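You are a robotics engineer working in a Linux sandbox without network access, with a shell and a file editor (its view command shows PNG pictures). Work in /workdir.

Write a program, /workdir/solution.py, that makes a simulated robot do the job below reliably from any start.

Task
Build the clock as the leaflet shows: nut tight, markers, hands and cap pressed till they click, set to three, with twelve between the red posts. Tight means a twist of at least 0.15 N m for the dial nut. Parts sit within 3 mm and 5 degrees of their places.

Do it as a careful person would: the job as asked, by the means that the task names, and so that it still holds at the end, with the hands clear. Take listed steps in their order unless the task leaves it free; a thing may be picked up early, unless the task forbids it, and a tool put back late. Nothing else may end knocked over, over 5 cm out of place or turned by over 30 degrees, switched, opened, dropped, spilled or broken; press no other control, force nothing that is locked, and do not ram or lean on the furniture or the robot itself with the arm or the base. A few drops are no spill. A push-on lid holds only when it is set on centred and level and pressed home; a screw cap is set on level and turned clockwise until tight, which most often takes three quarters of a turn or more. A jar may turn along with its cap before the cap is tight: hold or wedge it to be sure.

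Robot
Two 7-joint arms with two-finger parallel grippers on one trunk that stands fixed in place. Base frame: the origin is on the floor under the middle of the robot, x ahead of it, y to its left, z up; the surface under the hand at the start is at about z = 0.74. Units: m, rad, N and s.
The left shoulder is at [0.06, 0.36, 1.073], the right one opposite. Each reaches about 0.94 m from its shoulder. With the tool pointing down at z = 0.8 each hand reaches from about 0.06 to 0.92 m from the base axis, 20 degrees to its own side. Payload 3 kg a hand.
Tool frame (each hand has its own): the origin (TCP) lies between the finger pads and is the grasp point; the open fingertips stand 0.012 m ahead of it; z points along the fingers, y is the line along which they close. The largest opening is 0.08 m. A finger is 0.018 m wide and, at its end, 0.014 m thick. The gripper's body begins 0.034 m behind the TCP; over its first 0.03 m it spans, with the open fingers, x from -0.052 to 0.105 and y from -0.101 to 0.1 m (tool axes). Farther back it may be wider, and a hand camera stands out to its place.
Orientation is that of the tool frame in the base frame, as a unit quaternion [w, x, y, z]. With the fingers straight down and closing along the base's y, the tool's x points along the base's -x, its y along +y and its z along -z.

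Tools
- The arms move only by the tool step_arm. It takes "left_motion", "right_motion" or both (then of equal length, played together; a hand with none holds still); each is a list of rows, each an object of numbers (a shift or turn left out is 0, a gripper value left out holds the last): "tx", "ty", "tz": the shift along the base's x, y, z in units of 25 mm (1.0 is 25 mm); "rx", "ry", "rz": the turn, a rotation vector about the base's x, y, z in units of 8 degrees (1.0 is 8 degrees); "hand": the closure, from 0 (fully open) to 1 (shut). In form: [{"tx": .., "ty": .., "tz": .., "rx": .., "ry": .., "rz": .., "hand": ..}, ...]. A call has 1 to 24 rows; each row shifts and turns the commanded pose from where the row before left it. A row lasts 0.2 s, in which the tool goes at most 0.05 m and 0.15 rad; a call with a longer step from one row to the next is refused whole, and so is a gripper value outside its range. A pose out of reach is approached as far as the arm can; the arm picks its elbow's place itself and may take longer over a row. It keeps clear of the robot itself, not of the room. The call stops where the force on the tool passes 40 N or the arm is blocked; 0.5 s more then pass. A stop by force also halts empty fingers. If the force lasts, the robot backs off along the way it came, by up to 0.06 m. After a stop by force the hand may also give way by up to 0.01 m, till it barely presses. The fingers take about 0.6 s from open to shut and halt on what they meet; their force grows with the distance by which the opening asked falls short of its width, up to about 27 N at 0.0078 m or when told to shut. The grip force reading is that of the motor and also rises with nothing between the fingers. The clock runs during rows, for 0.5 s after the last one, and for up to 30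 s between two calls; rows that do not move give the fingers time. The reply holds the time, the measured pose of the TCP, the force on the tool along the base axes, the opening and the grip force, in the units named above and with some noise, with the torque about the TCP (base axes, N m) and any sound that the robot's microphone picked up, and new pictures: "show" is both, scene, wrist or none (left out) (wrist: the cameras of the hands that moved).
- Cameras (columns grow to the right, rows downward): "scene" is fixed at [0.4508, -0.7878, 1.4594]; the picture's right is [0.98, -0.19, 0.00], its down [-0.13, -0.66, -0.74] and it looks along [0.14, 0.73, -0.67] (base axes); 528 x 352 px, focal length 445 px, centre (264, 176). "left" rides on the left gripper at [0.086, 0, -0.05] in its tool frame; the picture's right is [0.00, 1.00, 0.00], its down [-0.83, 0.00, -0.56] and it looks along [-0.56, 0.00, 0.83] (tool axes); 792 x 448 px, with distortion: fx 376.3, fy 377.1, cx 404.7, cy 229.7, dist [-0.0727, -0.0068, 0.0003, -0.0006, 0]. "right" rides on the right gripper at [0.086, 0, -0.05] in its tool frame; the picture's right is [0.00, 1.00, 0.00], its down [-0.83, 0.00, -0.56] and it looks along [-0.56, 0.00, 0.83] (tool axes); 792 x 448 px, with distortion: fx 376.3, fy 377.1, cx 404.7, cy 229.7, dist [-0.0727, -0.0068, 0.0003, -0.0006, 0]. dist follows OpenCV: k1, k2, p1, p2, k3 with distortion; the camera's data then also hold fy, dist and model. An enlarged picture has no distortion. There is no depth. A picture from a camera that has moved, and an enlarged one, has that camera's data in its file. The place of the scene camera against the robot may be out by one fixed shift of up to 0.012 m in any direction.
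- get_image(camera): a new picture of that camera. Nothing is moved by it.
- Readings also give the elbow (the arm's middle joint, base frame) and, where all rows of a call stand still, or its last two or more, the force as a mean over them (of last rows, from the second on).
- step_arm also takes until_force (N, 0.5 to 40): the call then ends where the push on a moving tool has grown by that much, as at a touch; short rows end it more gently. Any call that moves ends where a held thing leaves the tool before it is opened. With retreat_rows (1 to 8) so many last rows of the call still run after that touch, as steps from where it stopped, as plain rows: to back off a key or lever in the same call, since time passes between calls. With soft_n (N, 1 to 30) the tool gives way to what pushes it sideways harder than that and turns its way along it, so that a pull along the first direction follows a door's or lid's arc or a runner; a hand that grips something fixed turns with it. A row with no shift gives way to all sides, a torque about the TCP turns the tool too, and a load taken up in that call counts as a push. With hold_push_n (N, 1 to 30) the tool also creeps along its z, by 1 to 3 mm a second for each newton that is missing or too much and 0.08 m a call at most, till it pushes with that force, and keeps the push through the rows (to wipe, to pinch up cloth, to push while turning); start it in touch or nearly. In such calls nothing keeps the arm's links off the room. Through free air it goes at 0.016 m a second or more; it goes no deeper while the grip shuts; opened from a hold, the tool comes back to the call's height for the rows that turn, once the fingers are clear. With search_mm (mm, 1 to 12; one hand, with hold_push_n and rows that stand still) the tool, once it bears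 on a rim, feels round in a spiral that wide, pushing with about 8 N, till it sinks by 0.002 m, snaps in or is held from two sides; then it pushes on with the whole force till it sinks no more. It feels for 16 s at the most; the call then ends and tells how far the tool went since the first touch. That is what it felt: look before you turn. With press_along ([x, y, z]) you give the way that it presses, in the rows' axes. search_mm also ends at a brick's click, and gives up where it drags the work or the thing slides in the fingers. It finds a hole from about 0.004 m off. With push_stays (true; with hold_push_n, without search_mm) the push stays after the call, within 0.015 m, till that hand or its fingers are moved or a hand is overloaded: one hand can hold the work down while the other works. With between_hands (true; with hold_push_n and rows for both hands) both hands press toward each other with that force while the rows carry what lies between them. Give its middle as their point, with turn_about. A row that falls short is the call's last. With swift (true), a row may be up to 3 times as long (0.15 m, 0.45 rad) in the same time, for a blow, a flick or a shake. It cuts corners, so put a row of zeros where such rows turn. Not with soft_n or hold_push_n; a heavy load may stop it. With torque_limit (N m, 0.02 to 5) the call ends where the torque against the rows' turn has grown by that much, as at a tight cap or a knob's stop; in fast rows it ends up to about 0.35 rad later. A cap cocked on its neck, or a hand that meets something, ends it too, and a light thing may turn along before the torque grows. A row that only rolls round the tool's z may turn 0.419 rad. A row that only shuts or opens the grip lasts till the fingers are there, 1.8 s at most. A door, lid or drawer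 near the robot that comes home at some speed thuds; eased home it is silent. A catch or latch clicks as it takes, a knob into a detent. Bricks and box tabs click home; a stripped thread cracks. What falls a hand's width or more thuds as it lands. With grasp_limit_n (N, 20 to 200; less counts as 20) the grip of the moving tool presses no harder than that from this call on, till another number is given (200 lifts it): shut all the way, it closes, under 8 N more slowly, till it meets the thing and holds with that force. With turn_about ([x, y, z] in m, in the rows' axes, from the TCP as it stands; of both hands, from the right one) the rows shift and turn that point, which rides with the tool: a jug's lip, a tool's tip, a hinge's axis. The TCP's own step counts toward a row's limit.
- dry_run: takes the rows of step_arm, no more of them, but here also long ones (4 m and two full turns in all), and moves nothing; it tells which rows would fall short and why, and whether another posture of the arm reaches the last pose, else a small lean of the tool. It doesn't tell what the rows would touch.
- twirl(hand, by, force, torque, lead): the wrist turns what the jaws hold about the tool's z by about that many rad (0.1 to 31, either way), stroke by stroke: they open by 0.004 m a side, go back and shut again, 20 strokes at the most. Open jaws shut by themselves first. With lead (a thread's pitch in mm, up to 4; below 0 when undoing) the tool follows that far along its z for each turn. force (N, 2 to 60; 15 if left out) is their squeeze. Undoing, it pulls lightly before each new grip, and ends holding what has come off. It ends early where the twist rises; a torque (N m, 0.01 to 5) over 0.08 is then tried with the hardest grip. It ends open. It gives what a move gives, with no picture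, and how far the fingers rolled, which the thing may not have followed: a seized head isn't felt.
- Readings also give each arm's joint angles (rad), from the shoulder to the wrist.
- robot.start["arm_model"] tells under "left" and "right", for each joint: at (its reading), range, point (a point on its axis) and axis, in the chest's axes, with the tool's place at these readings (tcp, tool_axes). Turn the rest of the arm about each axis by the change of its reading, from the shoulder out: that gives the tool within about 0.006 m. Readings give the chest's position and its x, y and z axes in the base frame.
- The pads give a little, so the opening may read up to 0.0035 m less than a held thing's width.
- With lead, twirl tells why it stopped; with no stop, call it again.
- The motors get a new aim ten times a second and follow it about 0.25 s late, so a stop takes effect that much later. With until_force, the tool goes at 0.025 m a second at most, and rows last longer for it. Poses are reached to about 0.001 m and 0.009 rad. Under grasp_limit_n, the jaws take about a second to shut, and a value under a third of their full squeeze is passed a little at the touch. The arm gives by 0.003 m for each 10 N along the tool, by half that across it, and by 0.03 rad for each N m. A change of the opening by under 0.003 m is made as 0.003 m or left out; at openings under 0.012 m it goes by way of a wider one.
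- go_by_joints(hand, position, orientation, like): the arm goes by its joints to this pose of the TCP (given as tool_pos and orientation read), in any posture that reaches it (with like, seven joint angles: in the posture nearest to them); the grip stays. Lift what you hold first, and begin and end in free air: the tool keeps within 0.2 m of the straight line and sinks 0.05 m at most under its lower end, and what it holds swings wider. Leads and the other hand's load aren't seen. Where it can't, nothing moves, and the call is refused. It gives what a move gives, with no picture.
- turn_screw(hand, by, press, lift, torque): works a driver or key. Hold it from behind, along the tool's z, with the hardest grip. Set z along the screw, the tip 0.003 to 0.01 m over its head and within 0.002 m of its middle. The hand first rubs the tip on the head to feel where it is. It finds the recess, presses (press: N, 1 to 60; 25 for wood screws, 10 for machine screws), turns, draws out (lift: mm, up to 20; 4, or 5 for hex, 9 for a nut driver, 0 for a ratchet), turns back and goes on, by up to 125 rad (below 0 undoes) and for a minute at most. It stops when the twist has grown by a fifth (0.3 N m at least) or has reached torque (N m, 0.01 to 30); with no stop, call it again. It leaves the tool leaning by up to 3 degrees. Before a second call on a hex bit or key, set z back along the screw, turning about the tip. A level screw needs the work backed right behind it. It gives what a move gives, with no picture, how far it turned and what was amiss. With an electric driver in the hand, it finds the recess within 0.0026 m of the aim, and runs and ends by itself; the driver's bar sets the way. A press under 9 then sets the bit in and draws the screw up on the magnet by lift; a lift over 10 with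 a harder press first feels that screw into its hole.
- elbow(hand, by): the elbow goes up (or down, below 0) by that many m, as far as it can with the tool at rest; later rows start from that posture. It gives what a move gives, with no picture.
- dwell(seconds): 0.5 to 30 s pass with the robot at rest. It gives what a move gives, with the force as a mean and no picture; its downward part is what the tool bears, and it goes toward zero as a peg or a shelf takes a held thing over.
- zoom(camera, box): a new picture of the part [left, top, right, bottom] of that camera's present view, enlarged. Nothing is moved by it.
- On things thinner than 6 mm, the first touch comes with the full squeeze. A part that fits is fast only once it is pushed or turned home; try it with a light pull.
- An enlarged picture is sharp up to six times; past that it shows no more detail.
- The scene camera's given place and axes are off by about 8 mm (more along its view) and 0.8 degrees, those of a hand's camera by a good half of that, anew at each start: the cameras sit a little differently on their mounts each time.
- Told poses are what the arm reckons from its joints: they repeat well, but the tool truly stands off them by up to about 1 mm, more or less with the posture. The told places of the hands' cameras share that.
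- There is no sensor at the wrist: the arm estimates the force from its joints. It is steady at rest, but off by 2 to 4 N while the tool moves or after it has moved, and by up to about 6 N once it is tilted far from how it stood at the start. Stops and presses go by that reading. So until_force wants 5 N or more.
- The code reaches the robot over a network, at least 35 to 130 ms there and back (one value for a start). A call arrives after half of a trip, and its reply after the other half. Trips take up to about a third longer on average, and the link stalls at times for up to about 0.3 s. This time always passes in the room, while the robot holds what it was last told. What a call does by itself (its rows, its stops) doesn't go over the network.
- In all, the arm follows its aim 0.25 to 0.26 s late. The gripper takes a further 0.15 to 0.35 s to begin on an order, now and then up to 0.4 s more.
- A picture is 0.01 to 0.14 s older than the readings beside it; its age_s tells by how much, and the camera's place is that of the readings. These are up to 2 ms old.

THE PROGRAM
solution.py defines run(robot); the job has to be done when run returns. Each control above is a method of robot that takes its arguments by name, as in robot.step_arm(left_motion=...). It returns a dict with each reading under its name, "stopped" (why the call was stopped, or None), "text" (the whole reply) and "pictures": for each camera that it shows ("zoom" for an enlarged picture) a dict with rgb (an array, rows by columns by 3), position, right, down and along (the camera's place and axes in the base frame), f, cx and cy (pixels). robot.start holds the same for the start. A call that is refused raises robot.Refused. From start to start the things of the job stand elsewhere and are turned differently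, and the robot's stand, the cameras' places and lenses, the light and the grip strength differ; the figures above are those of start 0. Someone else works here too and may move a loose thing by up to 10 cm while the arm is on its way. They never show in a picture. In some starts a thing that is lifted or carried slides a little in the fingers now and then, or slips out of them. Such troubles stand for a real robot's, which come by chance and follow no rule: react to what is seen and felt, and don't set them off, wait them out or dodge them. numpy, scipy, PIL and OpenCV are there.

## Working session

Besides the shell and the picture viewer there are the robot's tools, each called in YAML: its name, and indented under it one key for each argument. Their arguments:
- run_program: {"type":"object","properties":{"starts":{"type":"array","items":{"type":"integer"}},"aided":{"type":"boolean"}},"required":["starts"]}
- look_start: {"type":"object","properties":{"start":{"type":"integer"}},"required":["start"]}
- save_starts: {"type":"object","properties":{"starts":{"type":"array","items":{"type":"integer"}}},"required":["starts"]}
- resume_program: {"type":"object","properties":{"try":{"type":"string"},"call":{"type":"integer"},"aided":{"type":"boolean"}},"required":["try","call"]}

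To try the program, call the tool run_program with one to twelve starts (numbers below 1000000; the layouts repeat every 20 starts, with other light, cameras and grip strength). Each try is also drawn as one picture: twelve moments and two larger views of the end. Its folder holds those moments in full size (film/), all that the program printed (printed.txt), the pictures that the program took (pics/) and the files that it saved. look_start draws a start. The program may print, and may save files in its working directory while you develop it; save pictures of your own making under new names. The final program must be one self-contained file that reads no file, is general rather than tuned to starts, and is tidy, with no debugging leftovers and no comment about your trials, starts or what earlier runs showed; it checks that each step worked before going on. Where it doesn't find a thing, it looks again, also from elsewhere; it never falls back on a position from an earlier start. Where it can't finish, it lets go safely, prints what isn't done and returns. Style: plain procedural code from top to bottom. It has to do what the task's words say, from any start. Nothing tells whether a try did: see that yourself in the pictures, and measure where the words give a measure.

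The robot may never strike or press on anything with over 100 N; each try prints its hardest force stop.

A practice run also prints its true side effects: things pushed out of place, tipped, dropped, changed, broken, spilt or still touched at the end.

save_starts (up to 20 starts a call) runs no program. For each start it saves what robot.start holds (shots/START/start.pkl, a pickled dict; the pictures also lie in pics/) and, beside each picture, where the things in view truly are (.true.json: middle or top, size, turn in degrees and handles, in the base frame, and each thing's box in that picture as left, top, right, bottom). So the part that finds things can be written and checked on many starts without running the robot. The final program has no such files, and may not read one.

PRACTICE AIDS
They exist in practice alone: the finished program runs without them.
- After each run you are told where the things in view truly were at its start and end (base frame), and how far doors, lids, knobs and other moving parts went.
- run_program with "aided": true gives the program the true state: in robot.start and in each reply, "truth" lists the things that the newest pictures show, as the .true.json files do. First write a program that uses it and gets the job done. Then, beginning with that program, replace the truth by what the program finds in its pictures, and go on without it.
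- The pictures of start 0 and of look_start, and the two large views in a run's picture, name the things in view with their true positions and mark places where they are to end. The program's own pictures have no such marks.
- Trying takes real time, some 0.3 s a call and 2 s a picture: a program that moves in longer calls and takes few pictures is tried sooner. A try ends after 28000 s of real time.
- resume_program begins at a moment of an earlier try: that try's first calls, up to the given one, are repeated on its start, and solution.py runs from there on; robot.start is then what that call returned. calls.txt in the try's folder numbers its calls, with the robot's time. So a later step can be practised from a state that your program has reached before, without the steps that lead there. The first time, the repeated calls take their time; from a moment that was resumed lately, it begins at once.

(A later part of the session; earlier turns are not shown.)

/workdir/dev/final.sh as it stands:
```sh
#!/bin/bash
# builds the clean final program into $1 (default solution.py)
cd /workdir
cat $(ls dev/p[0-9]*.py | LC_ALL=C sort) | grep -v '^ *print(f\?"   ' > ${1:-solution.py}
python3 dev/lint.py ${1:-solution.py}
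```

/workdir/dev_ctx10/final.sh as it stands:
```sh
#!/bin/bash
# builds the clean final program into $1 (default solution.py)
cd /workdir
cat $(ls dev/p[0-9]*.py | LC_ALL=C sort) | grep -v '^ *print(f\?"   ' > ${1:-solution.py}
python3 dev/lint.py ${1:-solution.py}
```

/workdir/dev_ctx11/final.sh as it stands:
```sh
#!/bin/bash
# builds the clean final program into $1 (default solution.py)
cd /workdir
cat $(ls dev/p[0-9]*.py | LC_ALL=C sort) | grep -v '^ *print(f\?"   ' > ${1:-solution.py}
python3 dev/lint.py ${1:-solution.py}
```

```bash
cd /workdir; cat dev/p3_find.py
```

```text
# ---------------------------------------------------------------- finding things

def middle_of(part, pose):
    return place(pose, -part.height / 2 * UP)


def turned(pose, angles):
    return [pose @ upright((0, 0, 0), angle) for angle in angles]


def tinted(tint, shades):
    """Which of these shades, given as the logarithms of red, green and blue, have this tint."""
    red, yellow = shades[..., 0] - shades[..., 1], shades[..., 1] - shades[..., 2]
    if tint == "red":
        return (red > 0.5) & (yellow < 0.35)
    if tint == "gold":
        return (yellow > 0.5) & (red < 0.55)
    return (np.abs(red) < 0.17) & (np.abs(yellow - 0.03) < 0.2)


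def shades_at(view, points):
    pixels = project(view, points)
    return lookup(view.shade, pixels)[lookup(view.clear, pixels) > 0]


def tint_fits(view, name, pose):
    """Whether a good share of a part has its tint; the rest may glare or mirror what is near."""
    part = PARTS[name]
    radii = part.bore + np.array([0.3, 0.55, 0.8]) * (part.radius - part.bore)
    body = np.vstack([ring(radius, -share * part.height, 16) for radius in radii for share in (0.1, 0.5)])
    shades = shades_at(view, place(pose, body[:, :3]))
    around = shades_at(view, middle_of(part, pose) + ring(part.radius + 9 * MM, 0)[:, :3])
    if len(shades) < 10 or len(around) < 5:
        return False
    fitting, lighter = tinted(part.tint, shades), shades.mean(1) - np.percentile(around.mean(1), 80)
    on_dark_case = name == "rubber washer" and apart(pose[:3, 3], W.movement[:3, 3]) < CASE_HALF
    if part.tint == "dark" and not on_dark_case:
        fitting &= lighter < -0.15
    if name == "large marker":
        fitting |= lighter > 0.15
    return fitting.mean() > 0.2


def find_patches(view, name, z):
    """The places at the height z where a picture has a patch of a part's tint and size, best first."""
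    part = PARTS[name]
    plan = plan_view(view, z, MM)
    shade, size = cv2.GaussianBlur(plan.shade, (0, 0), 1), part.radius / MM
    alike = tinted(part.tint, shade) & (plan.clear > 0)
    if part.tint == "dark":
        alike &= cv2.morphologyEx(shade.mean(2), cv2.MORPH_BLACKHAT, np.ones((4 * int(size) + 1,) * 2, np.uint8)) > 0.25
    alike = np.float32(alike)
    scores = cv2.GaussianBlur(alike, (0, 0), 0.6 * size) - cv2.GaussianBlur(alike, (0, 0), 1.5 * size)
    return peaks(plan, scores, 0.28, 2 * int(size) + 1)


def flipped(part, pose):
    return pose @ frame(-part.height * UP, turn([np.pi, 0, 0]))


def resting_poses(part, middle):
    """The ways in which a part may lie with its middle at this point."""
    pose, pivot = frame(middle + part.height / 2 * UP), -part.height / 2 * UP
    leans = (15, 30, 45, 60, 75, 90, 105) if part.height > 5 * MM else (12, 24, 36)
    return [pose, flipped(part, pose)] + [tipped(pose, lean * DEG * axis, pivot) for lean in leans
                                          for axis in heading(np.arange(0, 360, 15) * DEG)]


def aim_blade(views, part, pose, span=180):
    """Turns a hand about its hub, by up to so many degrees, to where the pictures show its blade. Also returns how well."""
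    return search(views, partial(blade_outline, part), turned(pose, np.arange(-span, span + 1) * DEG), 0, 0.6 * MM)


def looks_like(views, name, pose):
    """Whether the part at a pose has this kind's tint and, if it is one of the clock's hands, not the other one's blade."""
    if name in HOURS and name != max(HOURS, key=lambda kind: aim_blade(views, PARTS[kind], pose)[1]):
        return False
    return any(tint_fits(view, name, pose) for view in views)


def spot_stray(view, part, rough, span=10 * MM):
    """Looks in one picture for a part in any attitude near a point. Returns its middle and how well it shows."""
    outline = partial(round_outline, without_blade(part))
    middle = middle_of(part, search([view], outline, resting_poses(part, rough)[::3], span, MM)[0])
    pose, score = search([view], outline, resting_poses(part, middle), 1.5 * MM, 0.5 * MM)
    return middle_of(part, pose), score


def evidence(views, outline, pose):
    """How many of an outline's points the pictures bear out, less a toll for each; unlike a share, it favours more detail."""
    return sum((likeness([view], outline, pose) - 0.3) * len(traced(view, outline, pose)[0]) for view in views)


def fit_stray(views, part, rough):
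    """A part in any attitude near a point, from two pictures. Returns its pose and how well it shows."""
    outline, tries, fits = partial(fallen_outline, part), [], []
    middle = spot_stray(views[0], part, rough, 16 * MM)[0]
    axes = [5 * unit(middle - views[0].camera[:3, 3]), 0.25 * views[0].camera[:3, 0]]
    for pose in resting_poses(part, middle):
        pose = search(views[:1], outline, [pose], 4 * MM, 0.5 * MM)[0]
        pose = search(views, outline, [pose], 6.5 * MM, 0.25 * MM, axes)[0]
        tries.append(fit(views, outline, pose, doubts(MM, MM, lean=6 * DEG * bool(tries), axes=pose[:3, :3]))[0])
    leaning_tries = sorted(tries, key=lambda pose: -evidence(views, outline, pose))[:8]
    for pose, lean in [(tries[0], 0.0), *((pose, 6 * DEG) for pose in leaning_tries)]:
        pose = fit(views, outline, pose, doubts(MM, MM, lean=lean, axes=pose[:3, :3]), 0.6 * MM)[0]
        fits += [pose, flipped(part, pose)]
    if len(part.blade):
        outline = partial(round_outline, part)
        fits = [aim_blade(views, part, pose)[0] for pose in fits]
        fits = [fit(views, outline, pose, doubts(MM, MM, 3 * DEG, 3 * DEG, axes=pose[:3, :3]), 0.6 * MM)[0] for pose in fits]
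    favours = [1.1 if abs(wrap(lean_of(pose), np.pi / 2)) < 4 * DEG else 1 for pose in fits]  # for standing or lying level
    best = fits[np.argmax([favour * evidence(views, outline, pose) for favour, pose in zip(favours, fits)])]
    return best, likeness(views, partial(round_outline, part), best)


def find_parts(view, name, z=None):
    """The poses of all upright parts of this kind that a picture shows, best first."""
    part, found = PARTS[name], []
    outline = partial(round_outline, part)
    z = W.table + part.top if z is None else z
    for centre in circles(view, z, part.radius - 0.4 * part.bevel)[:60]:
        pose = upright(centre)
        if not tint_fits(view, name, pose):
            continue
        if len(part.blade):
            pose = aim_blade([view], part, pose)[0]
        pose = search([view], outline, [pose], 2 * MM, 0.5 * MM)[0]
        doubt = part_doubts(part, MM, 0) + doubts(ray=along_ray(view, centre, W.mount_doubt[view.hand]))
        pose = fit([view], outline, pose, doubt)[0]
        score = likeness([view], outline, pose)
        new = all(apart(pose[:3, 3], known[:3, 3]) > part.radius for _, known in found)
        if score > 0.55 and new and looks_like([view], name, pose):
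            found.append((score, pose))
    return [pose for _, pose in sorted(found, key=lambda item: -item[0])]


def find_panel(view, z):
    """The panel by its circle of holes, or None."""
    plan = plan_view(view, z, MM)
    depth = cv2.morphologyEx(plan.shade[..., 2], cv2.MORPH_BLACKHAT, np.ones((13, 13), np.uint8)) * plan.clear
    holes = peaks(plan, cv2.GaussianBlur(depth, (0, 0), 1.5), 0.5, 13)[:200]
    best, best_seen = None, 0.5
    for centre in holes:
        spokes = (holes - centre)[np.abs(np.linalg.norm(holes - centre, axis=1) - HOLE_CIRCLE) < 5 * MM]
        votes = np.exp(12j * bearing(spokes.T)).sum()
        if abs(votes) > 5:
            poses = turned(upright(centre, np.angle(votes) / 12), np.array([-30, 0, 30]) * DEG)
            pose = search([view], panel_outline, poses, 3 * MM, 1.5 * MM)[0]
            pose, seen = fit([view], panel_outline, pose, doubts(5 * MM, 10 * MM, 3 * DEG), 4 * MM)
            if seen > best_seen:
                best, best_seen = pose, seen
    return best


def toward_red(view, pose):
    """The cradle's pose turned by quarters, so that its x points between the red posts."""
    tops = [(x * MM, side * y * MM, GUIDE_TOP) for x, y in ((97, 79), (97, 87), (79, 97), (87, 97)) for side in (-1, 1)]
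    return max(turned(pose, np.arange(4) * np.pi / 2),
               key=lambda option: (tinted("red", shades_at(view, place(option, tops))) - 0.5).sum())


def fit_cradle(view, poses, span, height):
    """Fits the cradle near one of these poses, given how far off its height may be. Also returns the share that was seen."""
    fits, outlines = [], [cradle_outline] + [clock_outline, guides_outline] * W.panel_carried
    for outline in [clock_outline] if W.panel_seated else outlines:
        pose = search([view], outline, poses, span, span / 8)[0]
        pose = search([view], outline, turned(pose, np.arange(-3, 4) * DEG), 3 * MM, MM)[0]
        fits.append(fit([view], outline, pose, doubts(2 * MM, height, 2 * DEG), 1.5 * MM, 0.4))
    pose, seen = max(fits, key=lambda item: item[1])
    return toward_red(view, pose), seen


def find_cradle(view):
    """The cradle by either of its red posts, or None."""
    plan = plan_view(view, W.table + 45 * MM, MM)
    red = np.float32(tinted("red", plan.shade)) * plan.clear
    best, best_seen = None, 0.5
    for post in peaks(plan, cv2.GaussianBlur(red, (0, 0), 9), 0.4, 41)[:4]:
        poses = [upright(np.r_[post[:2], W.table], yaw) @ frame(-np.mean(POST) * np.array([1, 1, 0]))
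                 for yaw in np.arange(0, 360, 2) * DEG]
        pose, seen = fit_cradle(view, poses, 14 * MM, 2 * MM)
        if seen > best_seen:
            best, best_seen = pose, seen
    return best


def find_leaflet(view):
    """The foot of the leaflet, which stands behind the cradle, with x toward its back, or None. The table is the redder."""
    view = SimpleNamespace(**{**vars(view), "clear": view.clear.copy(), "fields": {}})
    hide(view, place(W.cradle, [(x, y, z) for x in (-0.106, 0.106) for y in (-0.106, 0.106) for z in (0, GUIDE_TOP)]))
    poses = turned(upright(W.cradle[:3, 3] + [0.22, 0, 0]), np.arange(-20, 20, 0.5) * DEG)
    pose, score = search([view], leaflet_outline, poses, 0.1, 2 * MM, np.diag([1, 0, 0])[:2])
    table, paper = (shades_at(view, place(pose, leaflet_outline(None)[:, :3] + [x * MM, 0, 0])) @ [1, 0, -1] for x in (-10, 5))
    return pose if score > 0.68 and table.size * paper.size and np.median(table) > np.median(paper) + 0.12 else None


def leaning(pose, angles, count=12):
    """A pose and the same one tipped by each angle to all sides, about the middle of the movement's case."""
    middle = frame((0, 0, CASE_HEIGHT / 2))
    return [pose] + [pose @ middle @ frame(rotation=turn(angle * axis)) @ inverse(middle)
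                     for angle in angles for axis in heading(np.arange(count) * 2 * np.pi / count)]


def find_movements(view):
    """Places where a dark case with a brass shaft over it may stand, best first."""
    plan = plan_view(view, W.table + 20 * MM, MM)
    light = plan.shade.mean(2)
    bright = cv2.dilate(cv2.GaussianBlur(light, (0, 0), 5), np.ones((91, 91), np.uint8))
    dark = np.float32((light < bright - 0.55) & (np.abs(plan.shade[..., 0] - plan.shade[..., 2]) < 0.22)) * plan.clear
    scores = cv2.GaussianBlur(dark, (0, 0), 14) - cv2.GaussianBlur(dark, (0, 0), 45)
    found = []
    for centre in peaks(plan, scores, 0.22, 51)[:5]:
        poses = turned(upright(np.r_[centre[:2], W.table + BOARD]), np.arange(0, 90, 5) * DEG)
        pose, score = search([view], case_outline, poses, 12 * MM, 2 * MM)
        if score > 0.3:
            found.append((score, pose))
    return [pose for _, pose in sorted(found, key=lambda item: -item[0])]


def fit_movement(views, rough):
    """The movement, level or tipped, with x toward its hanger, and the share of its outline that was seen."""
    best, best_seen = rough, 0.0
    for lift in (-8 * MM, -2 * MM, 4 * MM):
        poses = leaning(frame(lift * UP) @ rough, np.arange(6, 32, 6) * DEG, 16)
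        pose = search(views, case_outline, poses, 12 * MM, 2 * MM)[0]
        pose = search(views, case_outline, turned(pose, np.arange(0, 90, 3) * DEG), 4 * MM, 2 * MM)[0]
        pose = fit(views, case_outline, pose, doubts(3 * MM, 3 * MM, 5 * DEG, 5 * DEG), 5 * MM)[0]
        pose = search(views, movement_outline, turned(pose, np.arange(4) * np.pi / 2), 0, MM)[0]
        pose, seen = fit(views, movement_outline, pose, doubts(2 * MM, 2 * MM, 3 * DEG, 3 * DEG), 1.5 * MM)
        if seen > best_seen:
            best, best_seen = pose, seen
    return best, best_seen


# ---------------------------------------------------------------- calibrating the hand cameras

def sight_marks(view, outlines, marks, span):
    """Yields the number and pixel of each mark that a picture shows. The marks are first matched as a group."""
    def group(eye):
        return np.vstack([carried(frame(offset), outline(eye - offset)) for outline, offset in zip(outlines, marks - middle)])

    middle = marks.mean(0)
    poses = [frame(middle + along_ray(view, middle, depth)) for depth in np.linspace(-0.7, 0.7, 7) * span]
    pose = search([view], group, poses, span, span / 16)[0]
    pose = fit([view], group, pose, doubts(2 * MM, 0, DEG, DEG, along_ray(view, middle, 5 * MM)), 2 * MM)[0]
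    for index, (outline, mark) in enumerate(zip(outlines, place(pose, marks - middle))):
        pose = search([view], outline, [frame(mark)], 1.5 * MM, 0.5 * MM)[0]
        pose, seen = fit([view], outline, pose, doubts(MM, ray=along_ray(view, mark, 2 * MM)))
        if seen > 0.6:
            yield index, project(view, pose[:3, 3])


def solve_mount(views, outlines, marks, rigid):
    """The camera's true place on the hand, from upright round marks seen at several turns of the wrist. The marks'
    height is about known; if rigid, so is their pattern. Returns their true places and how closely the pictures agree."""
    def moved(x):
        if rigid:
            return place(upright(marks.mean(0) + x[6:9], x[9]), marks - marks.mean(0))
        return marks + np.c_[x[6:].reshape(-1, 2), np.zeros(len(marks))]

    def misses(x):
        for view in views:
            view.camera = view.tool @ W.told_mount[hand] @ nudge(x)
        places = moved(x)
        off = [(project(view, places[index]) - pixel) / pixels_per_metre(view, places[index])
               for view, index, pixel in sightings]
        return np.r_[np.ravel(off), 0.02 * x[:6], 0.001 * x[6:], places[0, 2] - marks[0, 2]] / MM

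    hand, x, spread = views[0].hand, np.zeros(10 if rigid else 6 + 2 * len(marks)), np.inf
    for span in (24 * MM, 4 * MM):
        sightings = [(view, *sighting) for view in views for sighting in sight_marks(view, outlines, moved(x), span)]
        if len(sightings) < 0.6 * len(views) * len(marks):
            return marks, np.inf
        x = least_squares(misses, x, loss="soft_l1", f_scale=0.3, x_scale=MM).x
        spread = np.percentile(np.abs(misses(x)[:2 * len(sightings)]), 85) * MM
    print("   mount", x[:3] * 1000, x[3:6] / DEG, len(sightings), "of", len(views) * len(marks), round(spread * 1000, 2))
    W.mount[hand] = W.told_mount[hand] @ nudge(x)
    return moved(x), spread
```

```bash
cd /workdir; cat dev/p5_movement.py dev/p7_panel.py
```

```text
# ---------------------------------------------------------------- the movement

def hide_held(view):
    """Masks what the hand may hold. Returns the picture."""
    if W.held is not None and W.held.hand == view.hand:
        pose = view.tool @ W.held.pose
        if W.held.name == "movement":
            hide(view, place(pose, [(x * MM, y * MM, z) for x in (-32, 50) for y in (-32, 32) for z in (0, CASE_HEIGHT)]))
        else:
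            hide_part(view, PARTS[W.held.name], pose, 3 * MM)
    return view


def cradle_view(hand, pose):
    return hide_held(close_view(hand, place(pose, [(x, y, SEAT) for x in (-0.1, 0.1) for y in (-0.1, 0.1)]), 20 * MM))


def cradle_guesses(hand):
    """Yields where the cradle was, then what a wide look from there shows, then what looks from elsewhere show."""
    if W.cradle is not None:
        yield W.cradle
        W.views = [wide_view(hand)]
    for view in look_around(hand):
        rough = find_cradle(hide_held(view))
        if rough is not None:
            yield rough


def measure_cradle(hand):
    """Takes a close look at the cradle, and looks around for it if it is not where it was. What it bears moves with it."""
    for rough in cradle_guesses(hand):
        travel(hand, roomy(hand, viewpoint(hand, rough[:3, 3] + 30 * MM * UP, 0.27, 0.0, 15 * DEG)))
        poses = turned(upright(np.r_[rough[:2, 3], W.table], bearing(rough[:, 0])), np.arange(-4, 5) * DEG)
        pose, seen = fit_cradle(cradle_view(hand, rough), poses, 8 * MM, 0.3 * MM)
        print("   cradle", pose[:3, 3] * 1000, round(bearing(pose[:, 0]) / DEG, 1), round(seen, 2))
        if seen > 0.5:
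            W.cradle = pose
            W.movement = pose @ frame(POCKET_FLOOR * UP)
            W.panel = pose @ frame((SEAT + PANEL_THICKNESS) * UP)
            return
    raise Trouble("the cradle was not found")


def measure_movement(hand, rough):
    """The movement's pose from two sides, or None."""
    views = []
    for yaw in (-45, 45):
        poses = [viewpoint(hand, rough[:3, 3] + 20 * MM * UP, 0.2, yaw * DEG, pitch * DEG) for pitch in (5, 12, 19, 26)]
        travel(hand, min(poses, key=partial(cramped, hand)))
        views.append(close_view(hand, rough[:3, 3] + 20 * MM * UP, 60 * MM))
    pose, seen = fit_movement(views, rough)
    print("   movement", pose[:3, 3] * 1000, turn_vector(pose[:3, :3]) / DEG, round(seen, 2))
    return pose if seen > 0.65 else None


def take_movement(hand, pose):
    """Grips the movement by its bush; the jaws close along its lean, which sets it upright."""
    lean, yaw = lean_of(pose), bearing(pose[:, 0])
    yaws = bearing(pose[:, 2]) + np.array([-90, 90]) * DEG if lean > 4 * DEG else np.arange(0, 360, 15) * DEG
    change, tips = bearing(W.cradle[:, 0]) - yaw, CASE_HEIGHT + 6 * MM + 18 * MM * np.tan(lean)
    position = place(pose, [0, 0, tips + 4 * MM]) + (FINGERTIP - 4 * MM) * UP
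    options = [(max(abs(first), abs(second)) + 5 * abs(pitch) + cramped(hand, pose_at(position, first, pitch)) / MM, first, pitch)
               for first in yaw_choices(hand, position, yaws) for pitch in np.array([0, 6, -6, 12, -12, 18]) * DEG
               for second in yaw_choices(hand, W.cradle[:3, 3], [first + change])]
    if not options:
        raise Trouble("the wrist cannot turn the movement to the notch")
    goal = pose_at(position, *min(options)[1:])
    set_jaws(hand, 26 * MM)
    travel(hand, raised(goal, 45 * MM))
    view = close_view(hand, pose[:3, 3] + 20 * MM * UP, 50 * MM)
    again, seen = fit([view], movement_outline, pose, doubts(2 * MM, MM, 2 * DEG, 2 * DEG), 3 * MM)
    print("   movement again", (again - pose)[:3, 3] * 1000, round(seen, 2))
    if seen < 0.5 or apart(again[:3, 3], pose[:3, 3]) > 4 * MM:
        raise Trouble("the movement is not where it was")
    if touch_down(hand, goal[2], step=3 * MM) or pose_now(hand)[2] > goal[2] + 3 * MM or not grip(hand, 2 * SHAFT[0][0]):
        raise Trouble("the movement could not be gripped")
    hold(hand, "movement", upright(goal[:3] - (tips + FINGERTIP) * UP, yaw))
    move(hand, raised(goal, 30 * MM), 0.05)
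    rise(hand)


def measure_held_movement():
    """Measures again how the movement sits in the jaws. Their opening tells if it has slid to a thinner step of its shaft."""
    hand = W.held.hand
    passed = max([CASE_HEIGHT] + [top for radius, top in SHAFT if opening(hand) < 2 * radius - 2.5 * MM])
    held = W.held.pose = frame([0, 0, max(0.0, passed + 4 * MM + FINGERTIP - W.held.pose[2, 3])]) @ W.held.pose
    view = close_view(hand, place(tool_now(hand) @ held, [0, 0, 20 * MM]), 50 * MM)
    poses = turned(view.tool @ held, np.arange(-12, 13, 3) * DEG)
    pose = search([view], movement_outline, poses, 10 * MM, MM, view.tool[:3, [0, 2]].T)[0]
    pose, seen = fit([view], movement_outline, pose, doubts(2 * MM, 3 * MM, 5 * DEG, 4 * DEG), 2 * MM)
    print("   held movement", (inverse(view.tool @ held) @ pose)[:3, 3] * 1000, turn_vector((inverse(view.tool @ held) @ pose)[:3, :3]) / DEG, round(seen, 2))
    if seen > 0.5:
        W.held.pose = inverse(view.tool) @ pose


def tool_for(goal):
    """The tool pose that brings the held thing to this pose."""
    hand = W.held.hand
    pose = tool_pose(goal @ inverse(W.held.pose), 0.0)
    choices = yaw_choices(hand, pose[:3], [pose[3]])
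    pose[3] = min(choices, key=lambda yaw: abs(yaw - W.aim[hand][3])) if choices else pose[3]
    return pose


def locate_movement(hand):
    for view in look_around(hand):
        for rough in find_movements(view):
            pose = measure_movement(hand, rough)
            if pose is not None:
                return pose
    raise Trouble("the movement was not found")


def in_pocket(pose):
    off = inverse(W.movement) @ pose
    return np.linalg.norm(off[:3, 3]) < 2.5 * MM and np.linalg.norm(turn_vector(off[:3, :3])) < 4 * DEG


def lower_movement():
    """Lays the held movement into the cradle's pocket, with its hanger in the notch on the red side."""
    hand = W.held.hand
    measure_held_movement()
    travel(hand, raised(tool_for(W.movement), 40 * MM))
    view = cradle_view(hand, W.cradle)
    pose = search([view], cradle_outline, [W.cradle], 4 * MM, MM)[0]
    pose, seen = fit([view], cradle_outline, pose, doubts(MM, yaw=DEG), 1.5 * MM, 0.25)
    print("   cradle again", (pose - W.cradle)[:3, 3] * 1000, round(seen, 2))
    if seen < 0.55 or apart(pose[:3, 3], W.cradle[:3, 3]) > 2 * MM:
        raise Trouble("the cradle is not where it was")
    measure_held_movement()
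    goal = tool_for(W.movement)
    move(hand, raised(goal, 9 * MM), 0.1)
    touch_down(hand, goal[2] - 4 * MM)
    print("   movement down", (pose_now(hand) - goal)[:3] * 1000)
    let_go()


def seat_movement():
    hand = "right"
    if W.cradle is None:
        measure_cradle(hand)
    pose = locate_movement(hand) if W.held is None else None
    for _ in range(3):
        if W.held is None:
            if in_pocket(pose):
                W.lost = None
                return
            take_movement(hand, pose)
        lower_movement()
        pose = measure_movement(hand, W.movement)
        if pose is None:
            raise Trouble("the movement is not in the cradle")
    raise Trouble("the movement does not sit in its pocket")


# ---------------------------------------------------------------- the panel
# It is too wide for one pair of jaws and too low to be pinched by its faces, so it is carried between the
# shut left fingers and the two open right fingers, which lean so that their tips reach under its edges.

def square(pose):
    """The same square thing with its x axis toward the side that faces most nearly forward."""
    yaw = bearing(pose[:, 0])
    return pose @ upright((0, 0, 0), wrap(yaw, np.pi / 2) - yaw)


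def measure_panel(hand, rough):
    travel(hand, viewpoint(hand, rough[:3, 3], 0.24, 0.0, 15 * DEG))
    view = close_view(hand, place(rough, hole_places()), 35 * MM)
    pose = search([view], panel_outline, turned(rough, np.arange(-8, 9) * DEG), 16 * MM, MM)[0]
    pose = fit([view], panel_outline, pose, doubts(4 * MM, 8 * MM, 3 * DEG, 4 * DEG), 4 * MM)[0]
    pose, seen = fit([view], panel_outline, pose, doubts(2 * MM, MM, 2 * DEG, 0.5 * DEG))
    print("   panel", pose[:3, 3] * 1000, turn_vector(pose[:3, :3]) / DEG, round(seen, 2))
    return pose if seen > 0.6 else None


def locate_panel():
    for view in look_around("right"):
        rough = find_panel(view, W.table + PANEL_ON_BLOCK)
        panel = None if rough is None else measure_panel("right", rough)
        if panel is not None:
            return square(panel)
    raise Trouble("the panel was not found")


def panel_grips(panel):
    """For each hand, the tool pose at which its fingers just touch the panel's lower edge."""
    grips = {}
    for hand, x in (("left", -38 * MM), ("right", -12 * MM)):
        edge = place(panel, [x, SIDE[hand] * PANEL_HALF, -PANEL_THICKNESS])
        if hand == "left":
            pose = pose_at(edge, azimuth(hand, edge) - 170 * DEG, 22 * DEG)
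            touch = [8.5 * MM, 12 * MM, 9 * MM]
        else:
            pose = pose_at(edge, bearing(panel[:, 0]) + 90 * DEG, -10 * DEG)
            touch = [-9 * MM, 0, 7 * MM]
        pose[:3] -= tool_frame(pose)[:3, :3] @ touch
        grips[hand] = pose
    return grips


def push_panel(panel, distance):
    """Slides the panel on its block toward the left arm, with the right fingers astride its far corner. Returns its new pose."""
    hand, way = "right", unit(panel[:3, :3] @ np.array([-1, 1, 0]))
    corner = place(panel, [PANEL_HALF, -PANEL_HALF, -0.8 * PANEL_THICKNESS])
    touch = pose_at(corner + (FULL_OPENING / 2 - 9 * MM) * way + FINGERTIP * UP, bearing(-way))
    set_jaws(hand, FULL_OPENING)
    travel(hand, shifted(touch, 14 * MM * UP - 8 * MM * way))
    if not touch_down(hand, touch[2], 8, 2 * MM):
        play(lines({hand: shifted(touch, distance * way)}, 0.02), until_force=12)
        move(hand, shifted(W.aim[hand], -4 * MM * way), 0.02)
    lift(hand, 40 * MM)
    moved = measure_panel(hand, frame(distance * way) @ panel)
    return locate_panel() if moved is None else square(moved)


def press_panel(panel):
    """Presses on the panel with the right fingertips to both sides of the shaft."""
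    hand, pose = "right", pose_at(panel[:3, 3] + FINGERTIP * UP)
    set_jaws(hand, 40 * MM)
    travel(hand, raised(pose, 8 * MM))
    touch_down(hand, pose[2] - 12 * MM, 8)
    push(hand, 10)
    lift(hand, 50 * MM)


def fit_carried(view, guess):
    """Fits the panel, which may tip on the bush, near a guess. About a third of it is in view; returns how much was seen too."""
    best, best_seen, doubt = guess, 0.0, doubts(2 * MM, 3 * MM, 2 * DEG, 2 * DEG)
    for lean in [np.zeros(3), *(angle * DEG * axis for angle in (3, 6) for axis in heading(np.arange(8) * np.pi / 4))]:
        poses = [frame(up * MM * UP) @ tipped(pose, lean, (0, 0, 0))
                 for up in range(-8, 7, 2) for pose in turned(guess, np.arange(-4, 5, 2) * DEG)]
        pose = fit([view], panel_outline, search([view], panel_outline, poses, 8 * MM, 0.8 * MM)[0], doubt, 2.5 * MM)[0]
        pose, seen = fit([view], panel_outline, pose, doubt, 1.2 * MM, 0.25)
        if seen > best_seen:
            best, best_seen = pose, seen
        if seen > 0.85:
            break
    return best, best_seen


def panel_in_hands(guess):
    """The pose of the panel between the hands, as the left camera sees it."""
    pose, seen = fit_carried(close_view("left", place(guess, hole_places()), 20 * MM), guess)
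    print("   carried", pose[:3, 3] * 1000, (pose - guess)[:3, 3] * 1000, turn_vector(pose[:3, :3]) / DEG, round(seen, 2))
    if seen < 0.6:
        raise Trouble("the panel is not between the hands")
    return pose


def carry(panel, goal, speed):
    """Moves both hands as one, so that the panel goes from one pose to another. Returns where it then is."""
    change = np.r_[goal[:3, 3] - panel[:3, 3], turn_vector(goal[:3, :3] @ panel[:3, :3].T)]
    steps = int(np.ceil(max(1, (np.linalg.norm(change[:3]) + 0.15 * np.linalg.norm(change[3:])) / (0.2 * speed))))
    moves = [frame(panel[:3, 3] + share * change[:3], turn(share * change[3:]) @ panel[:3, :3]) @ inverse(panel)
             for share in np.arange(1, steps + 1) / steps]
    stopped = play({hand: [tool_pose(step @ tool_frame(W.aim[hand]), W.aim[hand][3]) for step in moves] for hand in HANDS})
    if stopped:
        raise Trouble(f"carrying the panel was stopped: {stopped}")
    return panel_in_hands(goal)


def across():
    """The level direction from the left hand to the right one."""
    return unit(np.r_[(W.aim["right"] - W.aim["left"])[:2], 0])


def close_hands(by, speed):
    play(lines({hand: shifted(W.aim[hand], SIDE[hand] * by * across()) for hand in HANDS}, speed))


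def clasp_panel(panel):
    """Brings a hand to either side of the panel and presses them together."""
    grips, gap = panel_grips(panel), 7 * MM
    print("   spare", [(round(spare_reach(h, grips[h]), 3), round(spare_roll(h, grips[h]) / DEG)) for h in HANDS])
    inward = unit(np.r_[(grips["right"] - grips["left"])[:2], 0])
    wide = {hand: shifted(grips[hand], -SIDE[hand] * gap * inward) for hand in HANDS}
    set_jaws("left", 0)
    set_jaws("right", FULL_OPENING)
    travel("right", raised(wide["right"], 0.1))
    cross("left", shifted(wide["left"], [-0.08, 0.12, 0.1]))
    move("left", raised(wide["left"], 0.1))
    move_hands({hand: raised(wide[hand], 20 * MM) for hand in HANDS}, 0.1)
    moved = apart(panel_in_hands(panel)[:3, 3], panel[:3, 3]) > 5 * MM
    if moved or any(touch_down(hand, wide[hand][2], 8, 2 * MM) for hand in HANDS):
        raise Trouble("the hands do not come down beside the panel")
    rest()
    free = {hand: reading(hand, "contact_force") for hand in HANDS}
    close_hands(gap, 0.02)
    for _ in range(16):
        rest()
        squeeze = [-SIDE[hand] * (reading(hand, "contact_force") - free[hand]) @ inward for hand in HANDS]
        if np.mean(squeeze) > 15:
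            print("   squeeze", np.array(squeeze))
            return
        close_hands(0.8 * MM, 0.02)
    raise Trouble("the hands do not close on the panel")


def cradle_stayed(panel):
    """Whether the left camera, past the carried panel, sees the cradle where it was."""
    view = cradle_view("left", W.cradle)
    hide(view, place(panel, [(x, y, z) for x in (-0.093, 0.093) for y in (-0.093, 0.093) for z in (0, -PANEL_THICKNESS)]))
    cradle, cradle_score = search([view], cradle_outline, [W.cradle], 8 * MM, MM)
    movement, movement_score = search([view], movement_outline, [W.movement], 8 * MM, MM)
    print("   stayed", (cradle - W.cradle)[:3, 3] * 1000, round(cradle_score, 2), (movement - W.movement)[:3, 3] * 1000, round(movement_score, 2))
    return any(score > 0.25 and apart(pose[:3, 3], former[:3, 3]) < 3.5 * MM
               for score, pose, former in ((cradle_score, cradle, W.cradle), (movement_score, movement, W.movement)))


def carry_panel(panel):
    """Lifts the clasped panel over the shaft and lowers it down the bush, trying a little to each side if it bears on it.
    If the cradle has been moved meanwhile, the panel goes back onto its block."""
    def over(height, aside=np.zeros(3)):
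        return upright(shaft_point(height + PANEL_THICKNESS) + aside, bearing(square(W.cradle)[:, 0]))

    home, high, bush = panel_in_hands(panel), over(SHAFT[-1][1] + 15 * MM), SHAFT[0][1]
    lifted = frame((high[2, 3] - home[2, 3]) * UP) @ home
    panel = carry(home, lifted, 0.03)
    panel = carry(panel, frame(0.17 * unit((lifted - high)[:3, 3])) @ high, 0.06)
    if not cradle_stayed(panel):
        carry(carry(panel, lifted, 0.06), frame(-2 * MM * UP) @ home, 0.02)
        raise Trouble("the cradle is not where it was")
    W.panel_carried = True
    panel = carry(panel, high, 0.06)
    panel = carry(panel, over(SHAFT[-1][1] + 3 * MM), 0.015)
    for aside in [np.zeros(3), *(0.8 * MM * heading(np.arange(6) * np.pi / 3))]:
        clear, entered = over(bush + 2 * MM, aside), over(bush - 3 * MM, aside)
        panel = carry(carry(panel, clear, 0.015), entered, 0.015)
        if panel[2, 3] < entered[2, 3] + 1.5 * MM:
            carry(carry(panel, over(27 * MM), 0.015), over(22 * MM), 0.015)
            return
        panel = carry(entered, clear, 0.015)


def seat_panel():
    views = []
    for yaw in (-45, 45):
        travel("left", viewpoint("left", shaft_point(40 * MM), 0.17, yaw * DEG, 0.0))
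        views.append(close_view("left", shaft_point(40 * MM), 30 * MM))
    measure_shaft(views, partial(shaft_outline, above=27 * MM))
    panel = locate_panel()
    if apart(panel[:3, 3], W.movement[:3, 3]) > 12 * MM:
        for _ in range(2):
            distance = min(16 * MM - spare_reach("left", panel_grips(panel)["left"]), 48 * MM - W.pushed)
            if distance > 6 * MM:
                moved = push_panel(panel, distance)
                W.pushed, panel = W.pushed + apart(moved[:3, 3], panel[:3, 3]), moved
        try:
            clasp_panel(panel)
            carry_panel(panel)
        finally:
            close_hands(-10 * MM, 0.01)
            W.aim = {hand: pose_now(hand) for hand in HANDS}
            move_hands({hand: raised(W.aim[hand], max(0.0, W.table + 0.17 - W.aim[hand][2])) for hand in HANDS}, 0.1)
        W.views.clear()
        panel = measure_panel("right", W.panel)
    for _ in range(4):
        if panel is None:
            break
        flat = abs(panel[2, 3] - W.panel[2, 3]) < 1.5 * MM and lean_of(panel) < 1.2 * DEG
        if flat and apart(panel[:3, 3], W.cradle[:3, 3]) < 3 * MM:
            W.panel_seated = True
            return
        press_panel(panel)
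        panel = measure_panel("right", W.panel)
    raise Trouble("the panel does not lie in the cradle")
```

```bash
cd /workdir; dev/final.sh; grep -n "print(" solution.py; grep -n "open(\|pickle\|truth\|import os" solution.py; python3 -m pyflakes solution.py; cp solution.py tmp/final_v1.py
```

```text
unused globals: []
unused local blade_outline {'eye'}
unused local hole_outline {'eye'}
unused local guides_outline {'eye'}
unused local leaflet_outline {'eye'}
W one-sided: {}
2412 lines; longest 130 ; over 130: []
168:            print(f"Warning: {line}")
2351:        print(f"The {name} is {error / DEG:.1f} degrees off {hour}.")
2371:            print(f"Trouble with the {name}: {trouble}")
2403:            print(f"Trouble in standing back: {trouble}")
2410:    print("Not done: " + ", ".join(undone) if undone else "The clock is built and set to three.")
python3.13: No module named pyflakes
```

run_program:
  starts: [180,181,182,183]

```text
start 180: the program ran to its end; ended at 1558 s after 878 calls; force stops 0; side effects: none; picture: runs/063_start180/film.png
truly, at the start (base frame, m): clock cradle middle [0.66, -0.115, 0.772], turned -81.0 degrees; clock movement middle [0.486, -0.291, 0.779], turned 26.0 degrees; rubber washer middle [0.664, 0.209, 0.758], turned -87.0 degrees; poured panel middle [0.685, -0.371, 0.792], turned -92.0 degrees; brass washer middle [0.667, 0.155, 0.757], turned -87.0 degrees; dial nut middle [0.67, 0.1, 0.753], turned -87.0 degrees; large marker middle [0.51, 0.201, 0.761], turned -87.0 degrees; small marker middle [0.554, 0.203, 0.761], turned -87.0 degrees; small marker middle [0.556, 0.157, 0.761], turned -87.0 degrees; large marker middle [0.512, 0.155, 0.761], turned -87.0 degrees; small marker middle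 [0.558, 0.111, 0.761], turned -87.0 degrees; small marker middle [0.561, 0.065, 0.761], turned -87.0 degrees; large marker middle [0.514, 0.109, 0.761], turned -87.0 degrees; small marker middle [0.597, 0.205, 0.761], turned -87.0 degrees; small marker middle [0.6, 0.159, 0.761], turned -87.0 degrees; large marker middle [0.517, 0.063, 0.761], turned -87.0 degrees
truly, at the end (base frame, m): clock cradle middle [0.658, -0.116, 0.772], turned -81.0 degrees; rubber washer middle [0.658, -0.116, 0.792], turned -92.0 degrees; poured panel middle [0.657, -0.115, 0.797], turned -81.0 degrees; brass washer middle [0.657, -0.116, 0.801], turned -89.0 degrees; dial nut middle [0.657, -0.116, 0.807], turned -115.0 degrees; large marker middle [0.729, -0.104, 0.802], turned -85.0 degrees; small marker middle [0.714, -0.07, 0.802], turned -87.0 degrees; small marker middle [0.611, -0.059, 0.802], turned -87.0 degrees; large marker middle [0.585, -0.127, 0.802], turned -86.0 degrees; small marker middle [0.589, -0.089, 0.802], turned -87.0 degrees; small marker middle [0.703, -0.172, 0.802], turned -57.0 degrees; large marker middle [0.646, -0.043, 0.802], turned -86.0 degrees; small marker middle [0.725, -0.142, 0.802], turned -87.0 degrees; small marker middle [0.684, -0.047, 0.802], turned -87.0 degrees; large marker middle [0.668, -0.188, 0.802], turned -85.0 degrees; small marker middle [0.601, -0.162, 0.802], turned -87.0 degrees
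The hour hand is 0.6 degrees off 3.
The minute hand is 0.1 degrees off 12.
The clock is built and set to three.

start 181: the program ran to its end; ended at 1123 s after 779 calls; force stops 0; side effects: none; picture: runs/063_start181/film.png
truly, at the start (base frame, m): clock cradle middle [0.484, -0.016, 0.772], turned 10.0 degrees; clock movement middle [0.415, -0.238, 0.779], turned -87.0 degrees; rubber washer middle [0.548, 0.3, 0.758], turned -91.0 degrees; poured panel middle [0.586, -0.303, 0.792], turned -86.0 degrees; brass washer middle [0.547, 0.246, 0.757], turned -91.0 degrees; dial nut middle [0.546, 0.191, 0.753], turned -91.0 degrees; large marker middle [0.393, 0.303, 0.761], turned -91.0 degrees; small marker middle [0.437, 0.302, 0.761], turned -91.0 degrees; small marker middle [0.436, 0.256, 0.761], turned -91.0 degrees; large marker middle [0.392, 0.257, 0.761], turned -91.0 degrees; small marker middle [0.436, 0.21, 0.761], turned -91.0 degrees; small marker middle [0.435, 0.164, 0.761], turned -91.0 degrees; large marker middle [0.392, 0.211, 0.761], turned -91.0 degrees; small marker middle [0.481, 0.301, 0.761], turned -91.0 degrees; small marker middle [0.48, 0.255, 0.761], turned -91.0 degrees; large marker middle [0.391, 0.165, 0.761], turned -91.0 degrees
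truly, at the end (base frame, m): clock cradle middle [0.483, -0.016, 0.772], turned 10.0 degrees; rubber washer middle [0.483, -0.015, 0.792], turned -93.0 degrees; poured panel middle [0.483, -0.015, 0.797], turned -80.0 degrees; brass washer middle [0.483, -0.016, 0.801], turned -102.0 degrees; dial nut middle [0.483, -0.016, 0.807], turned -122.0 degrees; large marker middle [0.411, -0.028, 0.802], turned -91.0 degrees; small marker middle [0.436, 0.04, 0.802], turned -97.0 degrees; small marker middle [0.427, -0.062, 0.802], turned -91.0 degrees; large marker middle [0.47, 0.056, 0.802], turned -91.0 degrees; small marker middle [0.414, 0.009, 0.802], turned -91.0 degrees; small marker middle [0.458, -0.084, 0.802], turned -46.0 degrees; large marker middle [0.554, -0.003, 0.802], turned -91.0 degrees; small marker middle [0.53, -0.071, 0.802], turned -91.0 degrees; small marker middle [0.507, 0.053, 0.802], turned -91.0 degrees; large marker middle [0.495, -0.087, 0.802], turned -61.0 degrees; small marker middle [0.551, -0.04, 0.802], turned -91.0 degrees
The hour hand is 0.9 degrees off 3.
The minute hand is 0.1 degrees off 12.
The clock is built and set to three.

start 182: the program ran to its end; ended at 1064 s after 756 calls; force stops 0; side effects: none; picture: runs/063_start182/film.png
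truly, at the start (base frame, m): clock cradle middle [0.593, -0.065, 0.772], turned 83.0 degrees; clock movement middle [0.432, -0.26, 0.779], turned 56.0 degrees; rubber washer middle [0.62, 0.252, 0.758], turned -93.0 degrees; poured panel middle [0.63, -0.315, 0.792], turned -90.0 degrees; brass washer middle [0.616, 0.198, 0.757], turned -93.0 degrees; dial nut middle [0.613, 0.143, 0.753], turned -93.0 degrees; large marker middle [0.465, 0.261, 0.761], turned -93.0 degrees; small marker middle [0.509, 0.258, 0.761], turned -93.0 degrees; small marker middle [0.506, 0.213, 0.761], turned -93.0 degrees; large marker middle [0.462, 0.215, 0.761], turned -93.0 degrees; small marker middle [0.503, 0.167, 0.761], turned -93.0 degrees; small marker middle [0.501, 0.121, 0.761], turned -93.0 degrees; large marker middle [0.459, 0.169, 0.761], turned -93.0 degrees; small marker middle [0.553, 0.256, 0.761], turned -93.0 degrees; small marker middle [0.55, 0.21, 0.761], turned -93.0 degrees; large marker middle [0.457, 0.123, 0.761], turned -93.0 degrees
truly, at the end (base frame, m): clock cradle middle [0.593, -0.066, 0.772], turned 83.0 degrees; clock movement middle [0.583, -0.065, 0.804], turned 82.0 degrees; rubber washer middle [0.593, -0.066, 0.792], turned -99.0 degrees; poured panel middle [0.593, -0.066, 0.797], turned -96.0 degrees; brass washer middle [0.593, -0.066, 0.801], turned -168.0 degrees; dial nut middle [0.593, -0.066, 0.807], turned -121.0 degrees; large marker middle [0.665, -0.074, 0.802], turned -94.0 degrees; small marker middle [0.66, -0.037, 0.802], turned -93.0 degrees; small marker middle [0.526, -0.096, 0.802], turned -94.0 degrees; large marker middle [0.601, 0.006, 0.802], turned -94.0 degrees; small marker middle [0.564, 0.001, 0.802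], turned -94.0 degrees; small marker middle [0.534, -0.023, 0.802], turned -64.0 degrees; large marker middle [0.585, -0.139, 0.802], turned -94.0 degrees; small marker middle [0.652, -0.11, 0.802], turned -94.0 degrees; small marker middle [0.622, -0.133, 0.802], turned -93.0 degrees; large marker middle [0.52, -0.058, 0.802], turned -94.0 degrees
The hour hand is 0.5 degrees off 3.
The minute hand is 0.9 degrees off 12.
The clock is built and set to three.

start 183: the program ran to its end; ended at 1158 s after 786 calls; force stops 0; side effects: none; picture: runs/063_start183/film.png
truly, at the start (base frame, m): clock cradle middle [0.636, -0.062, 0.772], turned 4.0 degrees; clock movement middle [0.566, -0.305, 0.779], turned 93.0 degrees; rubber washer middle [0.713, 0.261, 0.758], turned -89.0 degrees; poured panel middle [0.739, -0.35, 0.792], turned -95.0 degrees; brass washer middle [0.714, 0.207, 0.757], turned -89.0 degrees; dial nut middle [0.714, 0.152, 0.753], turned -89.0 degrees; large marker middle [0.558, 0.259, 0.761], turned -89.0 degrees; small marker middle [0.602, 0.259, 0.761], turned -89.0 degrees; small marker middle [0.603, 0.213, 0.761], turned -89.0 degrees; large marker middle [0.559, 0.213, 0.761], turned -89.0 degrees; small marker middle [0.603, 0.167, 0.761], turned -89.0 degrees; small marker middle [0.604, 0.121, 0.761], turned -89.0 degrees; large marker middle [0.559, 0.167, 0.761], turned -89.0 degrees; small marker middle [0.646, 0.26, 0.761], turned -89.0 degrees; small marker middle [0.647, 0.214, 0.761], turned -89.0 degrees; large marker middle [0.56, 0.121, 0.761], turned -89.0 degrees
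truly, at the end (base frame, m): clock cradle middle [0.632, -0.062, 0.772], turned 5.0 degrees; clock movement middle [0.631, -0.053, 0.804], turned 4.0 degrees; rubber washer middle [0.633, -0.063, 0.792], turned -90.0 degrees; poured panel middle [0.632, -0.062, 0.797], turned -85.0 degrees; brass washer middle [0.633, -0.062, 0.801], turned -89.0 degrees; dial nut middle [0.632, -0.062, 0.807], turned -81.0 degrees; large marker middle [0.705, -0.056, 0.802], turned -89.0 degrees; small marker middle [0.566, -0.031, 0.802], turned -89.0 degrees; small marker middle [0.59, -0.002, 0.802], turned -89.0 degrees; large marker middle [0.638, -0.135, 0.802], turned -89.0 degrees; small marker middle [0.572, -0.104, 0.802], turned -88.0 degrees; small marker middle [0.692, -0.02, 0.802], turned -29.0 degrees; large marker middle [0.559, -0.068, 0.802], turned -89.0 degrees; small marker middle [0.698, -0.093, 0.802], turned -89.0 degrees; small marker middle [0.674, -0.122, 0.802], turned -89.0 degrees; large marker middle [0.626, 0.011, 0.802], turned -44.0 degrees
The hour hand is 0.3 degrees off 3.
The minute hand is 0.0 degrees off 12.
The clock is built and set to three.
```

```bash
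cd /workdir; ls runs/063_start180; ls runs/063_start180/pics | tail -4; ls runs/063_start180/film; cat runs/063_start180/printed.txt; tail -5 runs/063_start180/calls.txt; cat dev/m2.py | head -30
```

```text
calls.txt
film
film.png
pics
printed.txt
solution.py
923_zoom.json
923_zoom.png
933_zoom.json
933_zoom.png
00_0s.png
01_36s.png
02_73s.png
03_107s.png
04_150s.png
05_219s.png
06_338s.png
07_695s.png
08_1017s.png
09_1188s.png
10_1390s.png
11_1558s.png
The hour hand is 0.6 degrees off 3.
The minute hand is 0.1 degrees off 12.
The clock is built and set to three.
874 1552.5 s step_arm
875 1553.5 s dwell
876 1553.6 s zoom
877 1555.0 s dwell
878 1558.0 s go_by_joints
import sys,cv2,numpy as np,glob
# m2.py cols width RUN:n ...   (n may be 'last' or a-b)
cols=int(sys.argv[1]); w=int(sys.argv[2]); fs=[]
for a in sys.argv[3:]:
    run,ns=a.split(':'); allf=sorted(glob.glob(f'/workdir/runs/{run}/v*.jpg'))
    for n in ns.split(','):
        if n=='last': fs.append((run,allf[-1])); continue
        lo,hi=(n.split('-')+[n])[:2]
        fs+=[(run,f) for f in allf if int(lo)<=int(f[-8:-4])<=int(hi)]
h=int(w*.5657); ims=[cv2.putText(cv2.resize(cv2.imread(f),(w,h),interpolation=cv2.INTER_AREA),r[-7:],(w-110,18),0,.6,(0,255,0),2) for r,f in fs]
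while len(ims)%cols: ims.append(0*ims[0])
cv2.imwrite('/workdir/tmp/a.png',np.vstack([np.hstack(ims[i:i+cols]) for i in range(0,len(ims),cols)]))
```

```bash
cd /workdir; cat > dev/last.py <<'E'
import sys,glob,cv2,numpy as np
ims=[]
for pat in sys.argv[1:]:
  for d in sorted(glob.glob(f'/workdir/runs/{pat}')):
    f=sorted(glob.glob(d+'/pics/*_zoom.png'),key=lambda s:int(s.split('/')[-1].split('_')[0]))[-1]
    im=cv2.resize(cv2.imread(f),(792,448),interpolation=cv2.INTER_AREA)
    ims.append(cv2.putText(im,d[-8:],(8,22),0,.7,(0,255,0),2))
while len(ims)%2: ims.append(0*ims[0])
cv2.imwrite('/workdir/tmp/a.png',np.vstack([np.hstack(ims[i:i+2]) for i in range(0,len(ims),2)]))
E
python3 dev/last.py '063_*'
```

```text
(no output)
```

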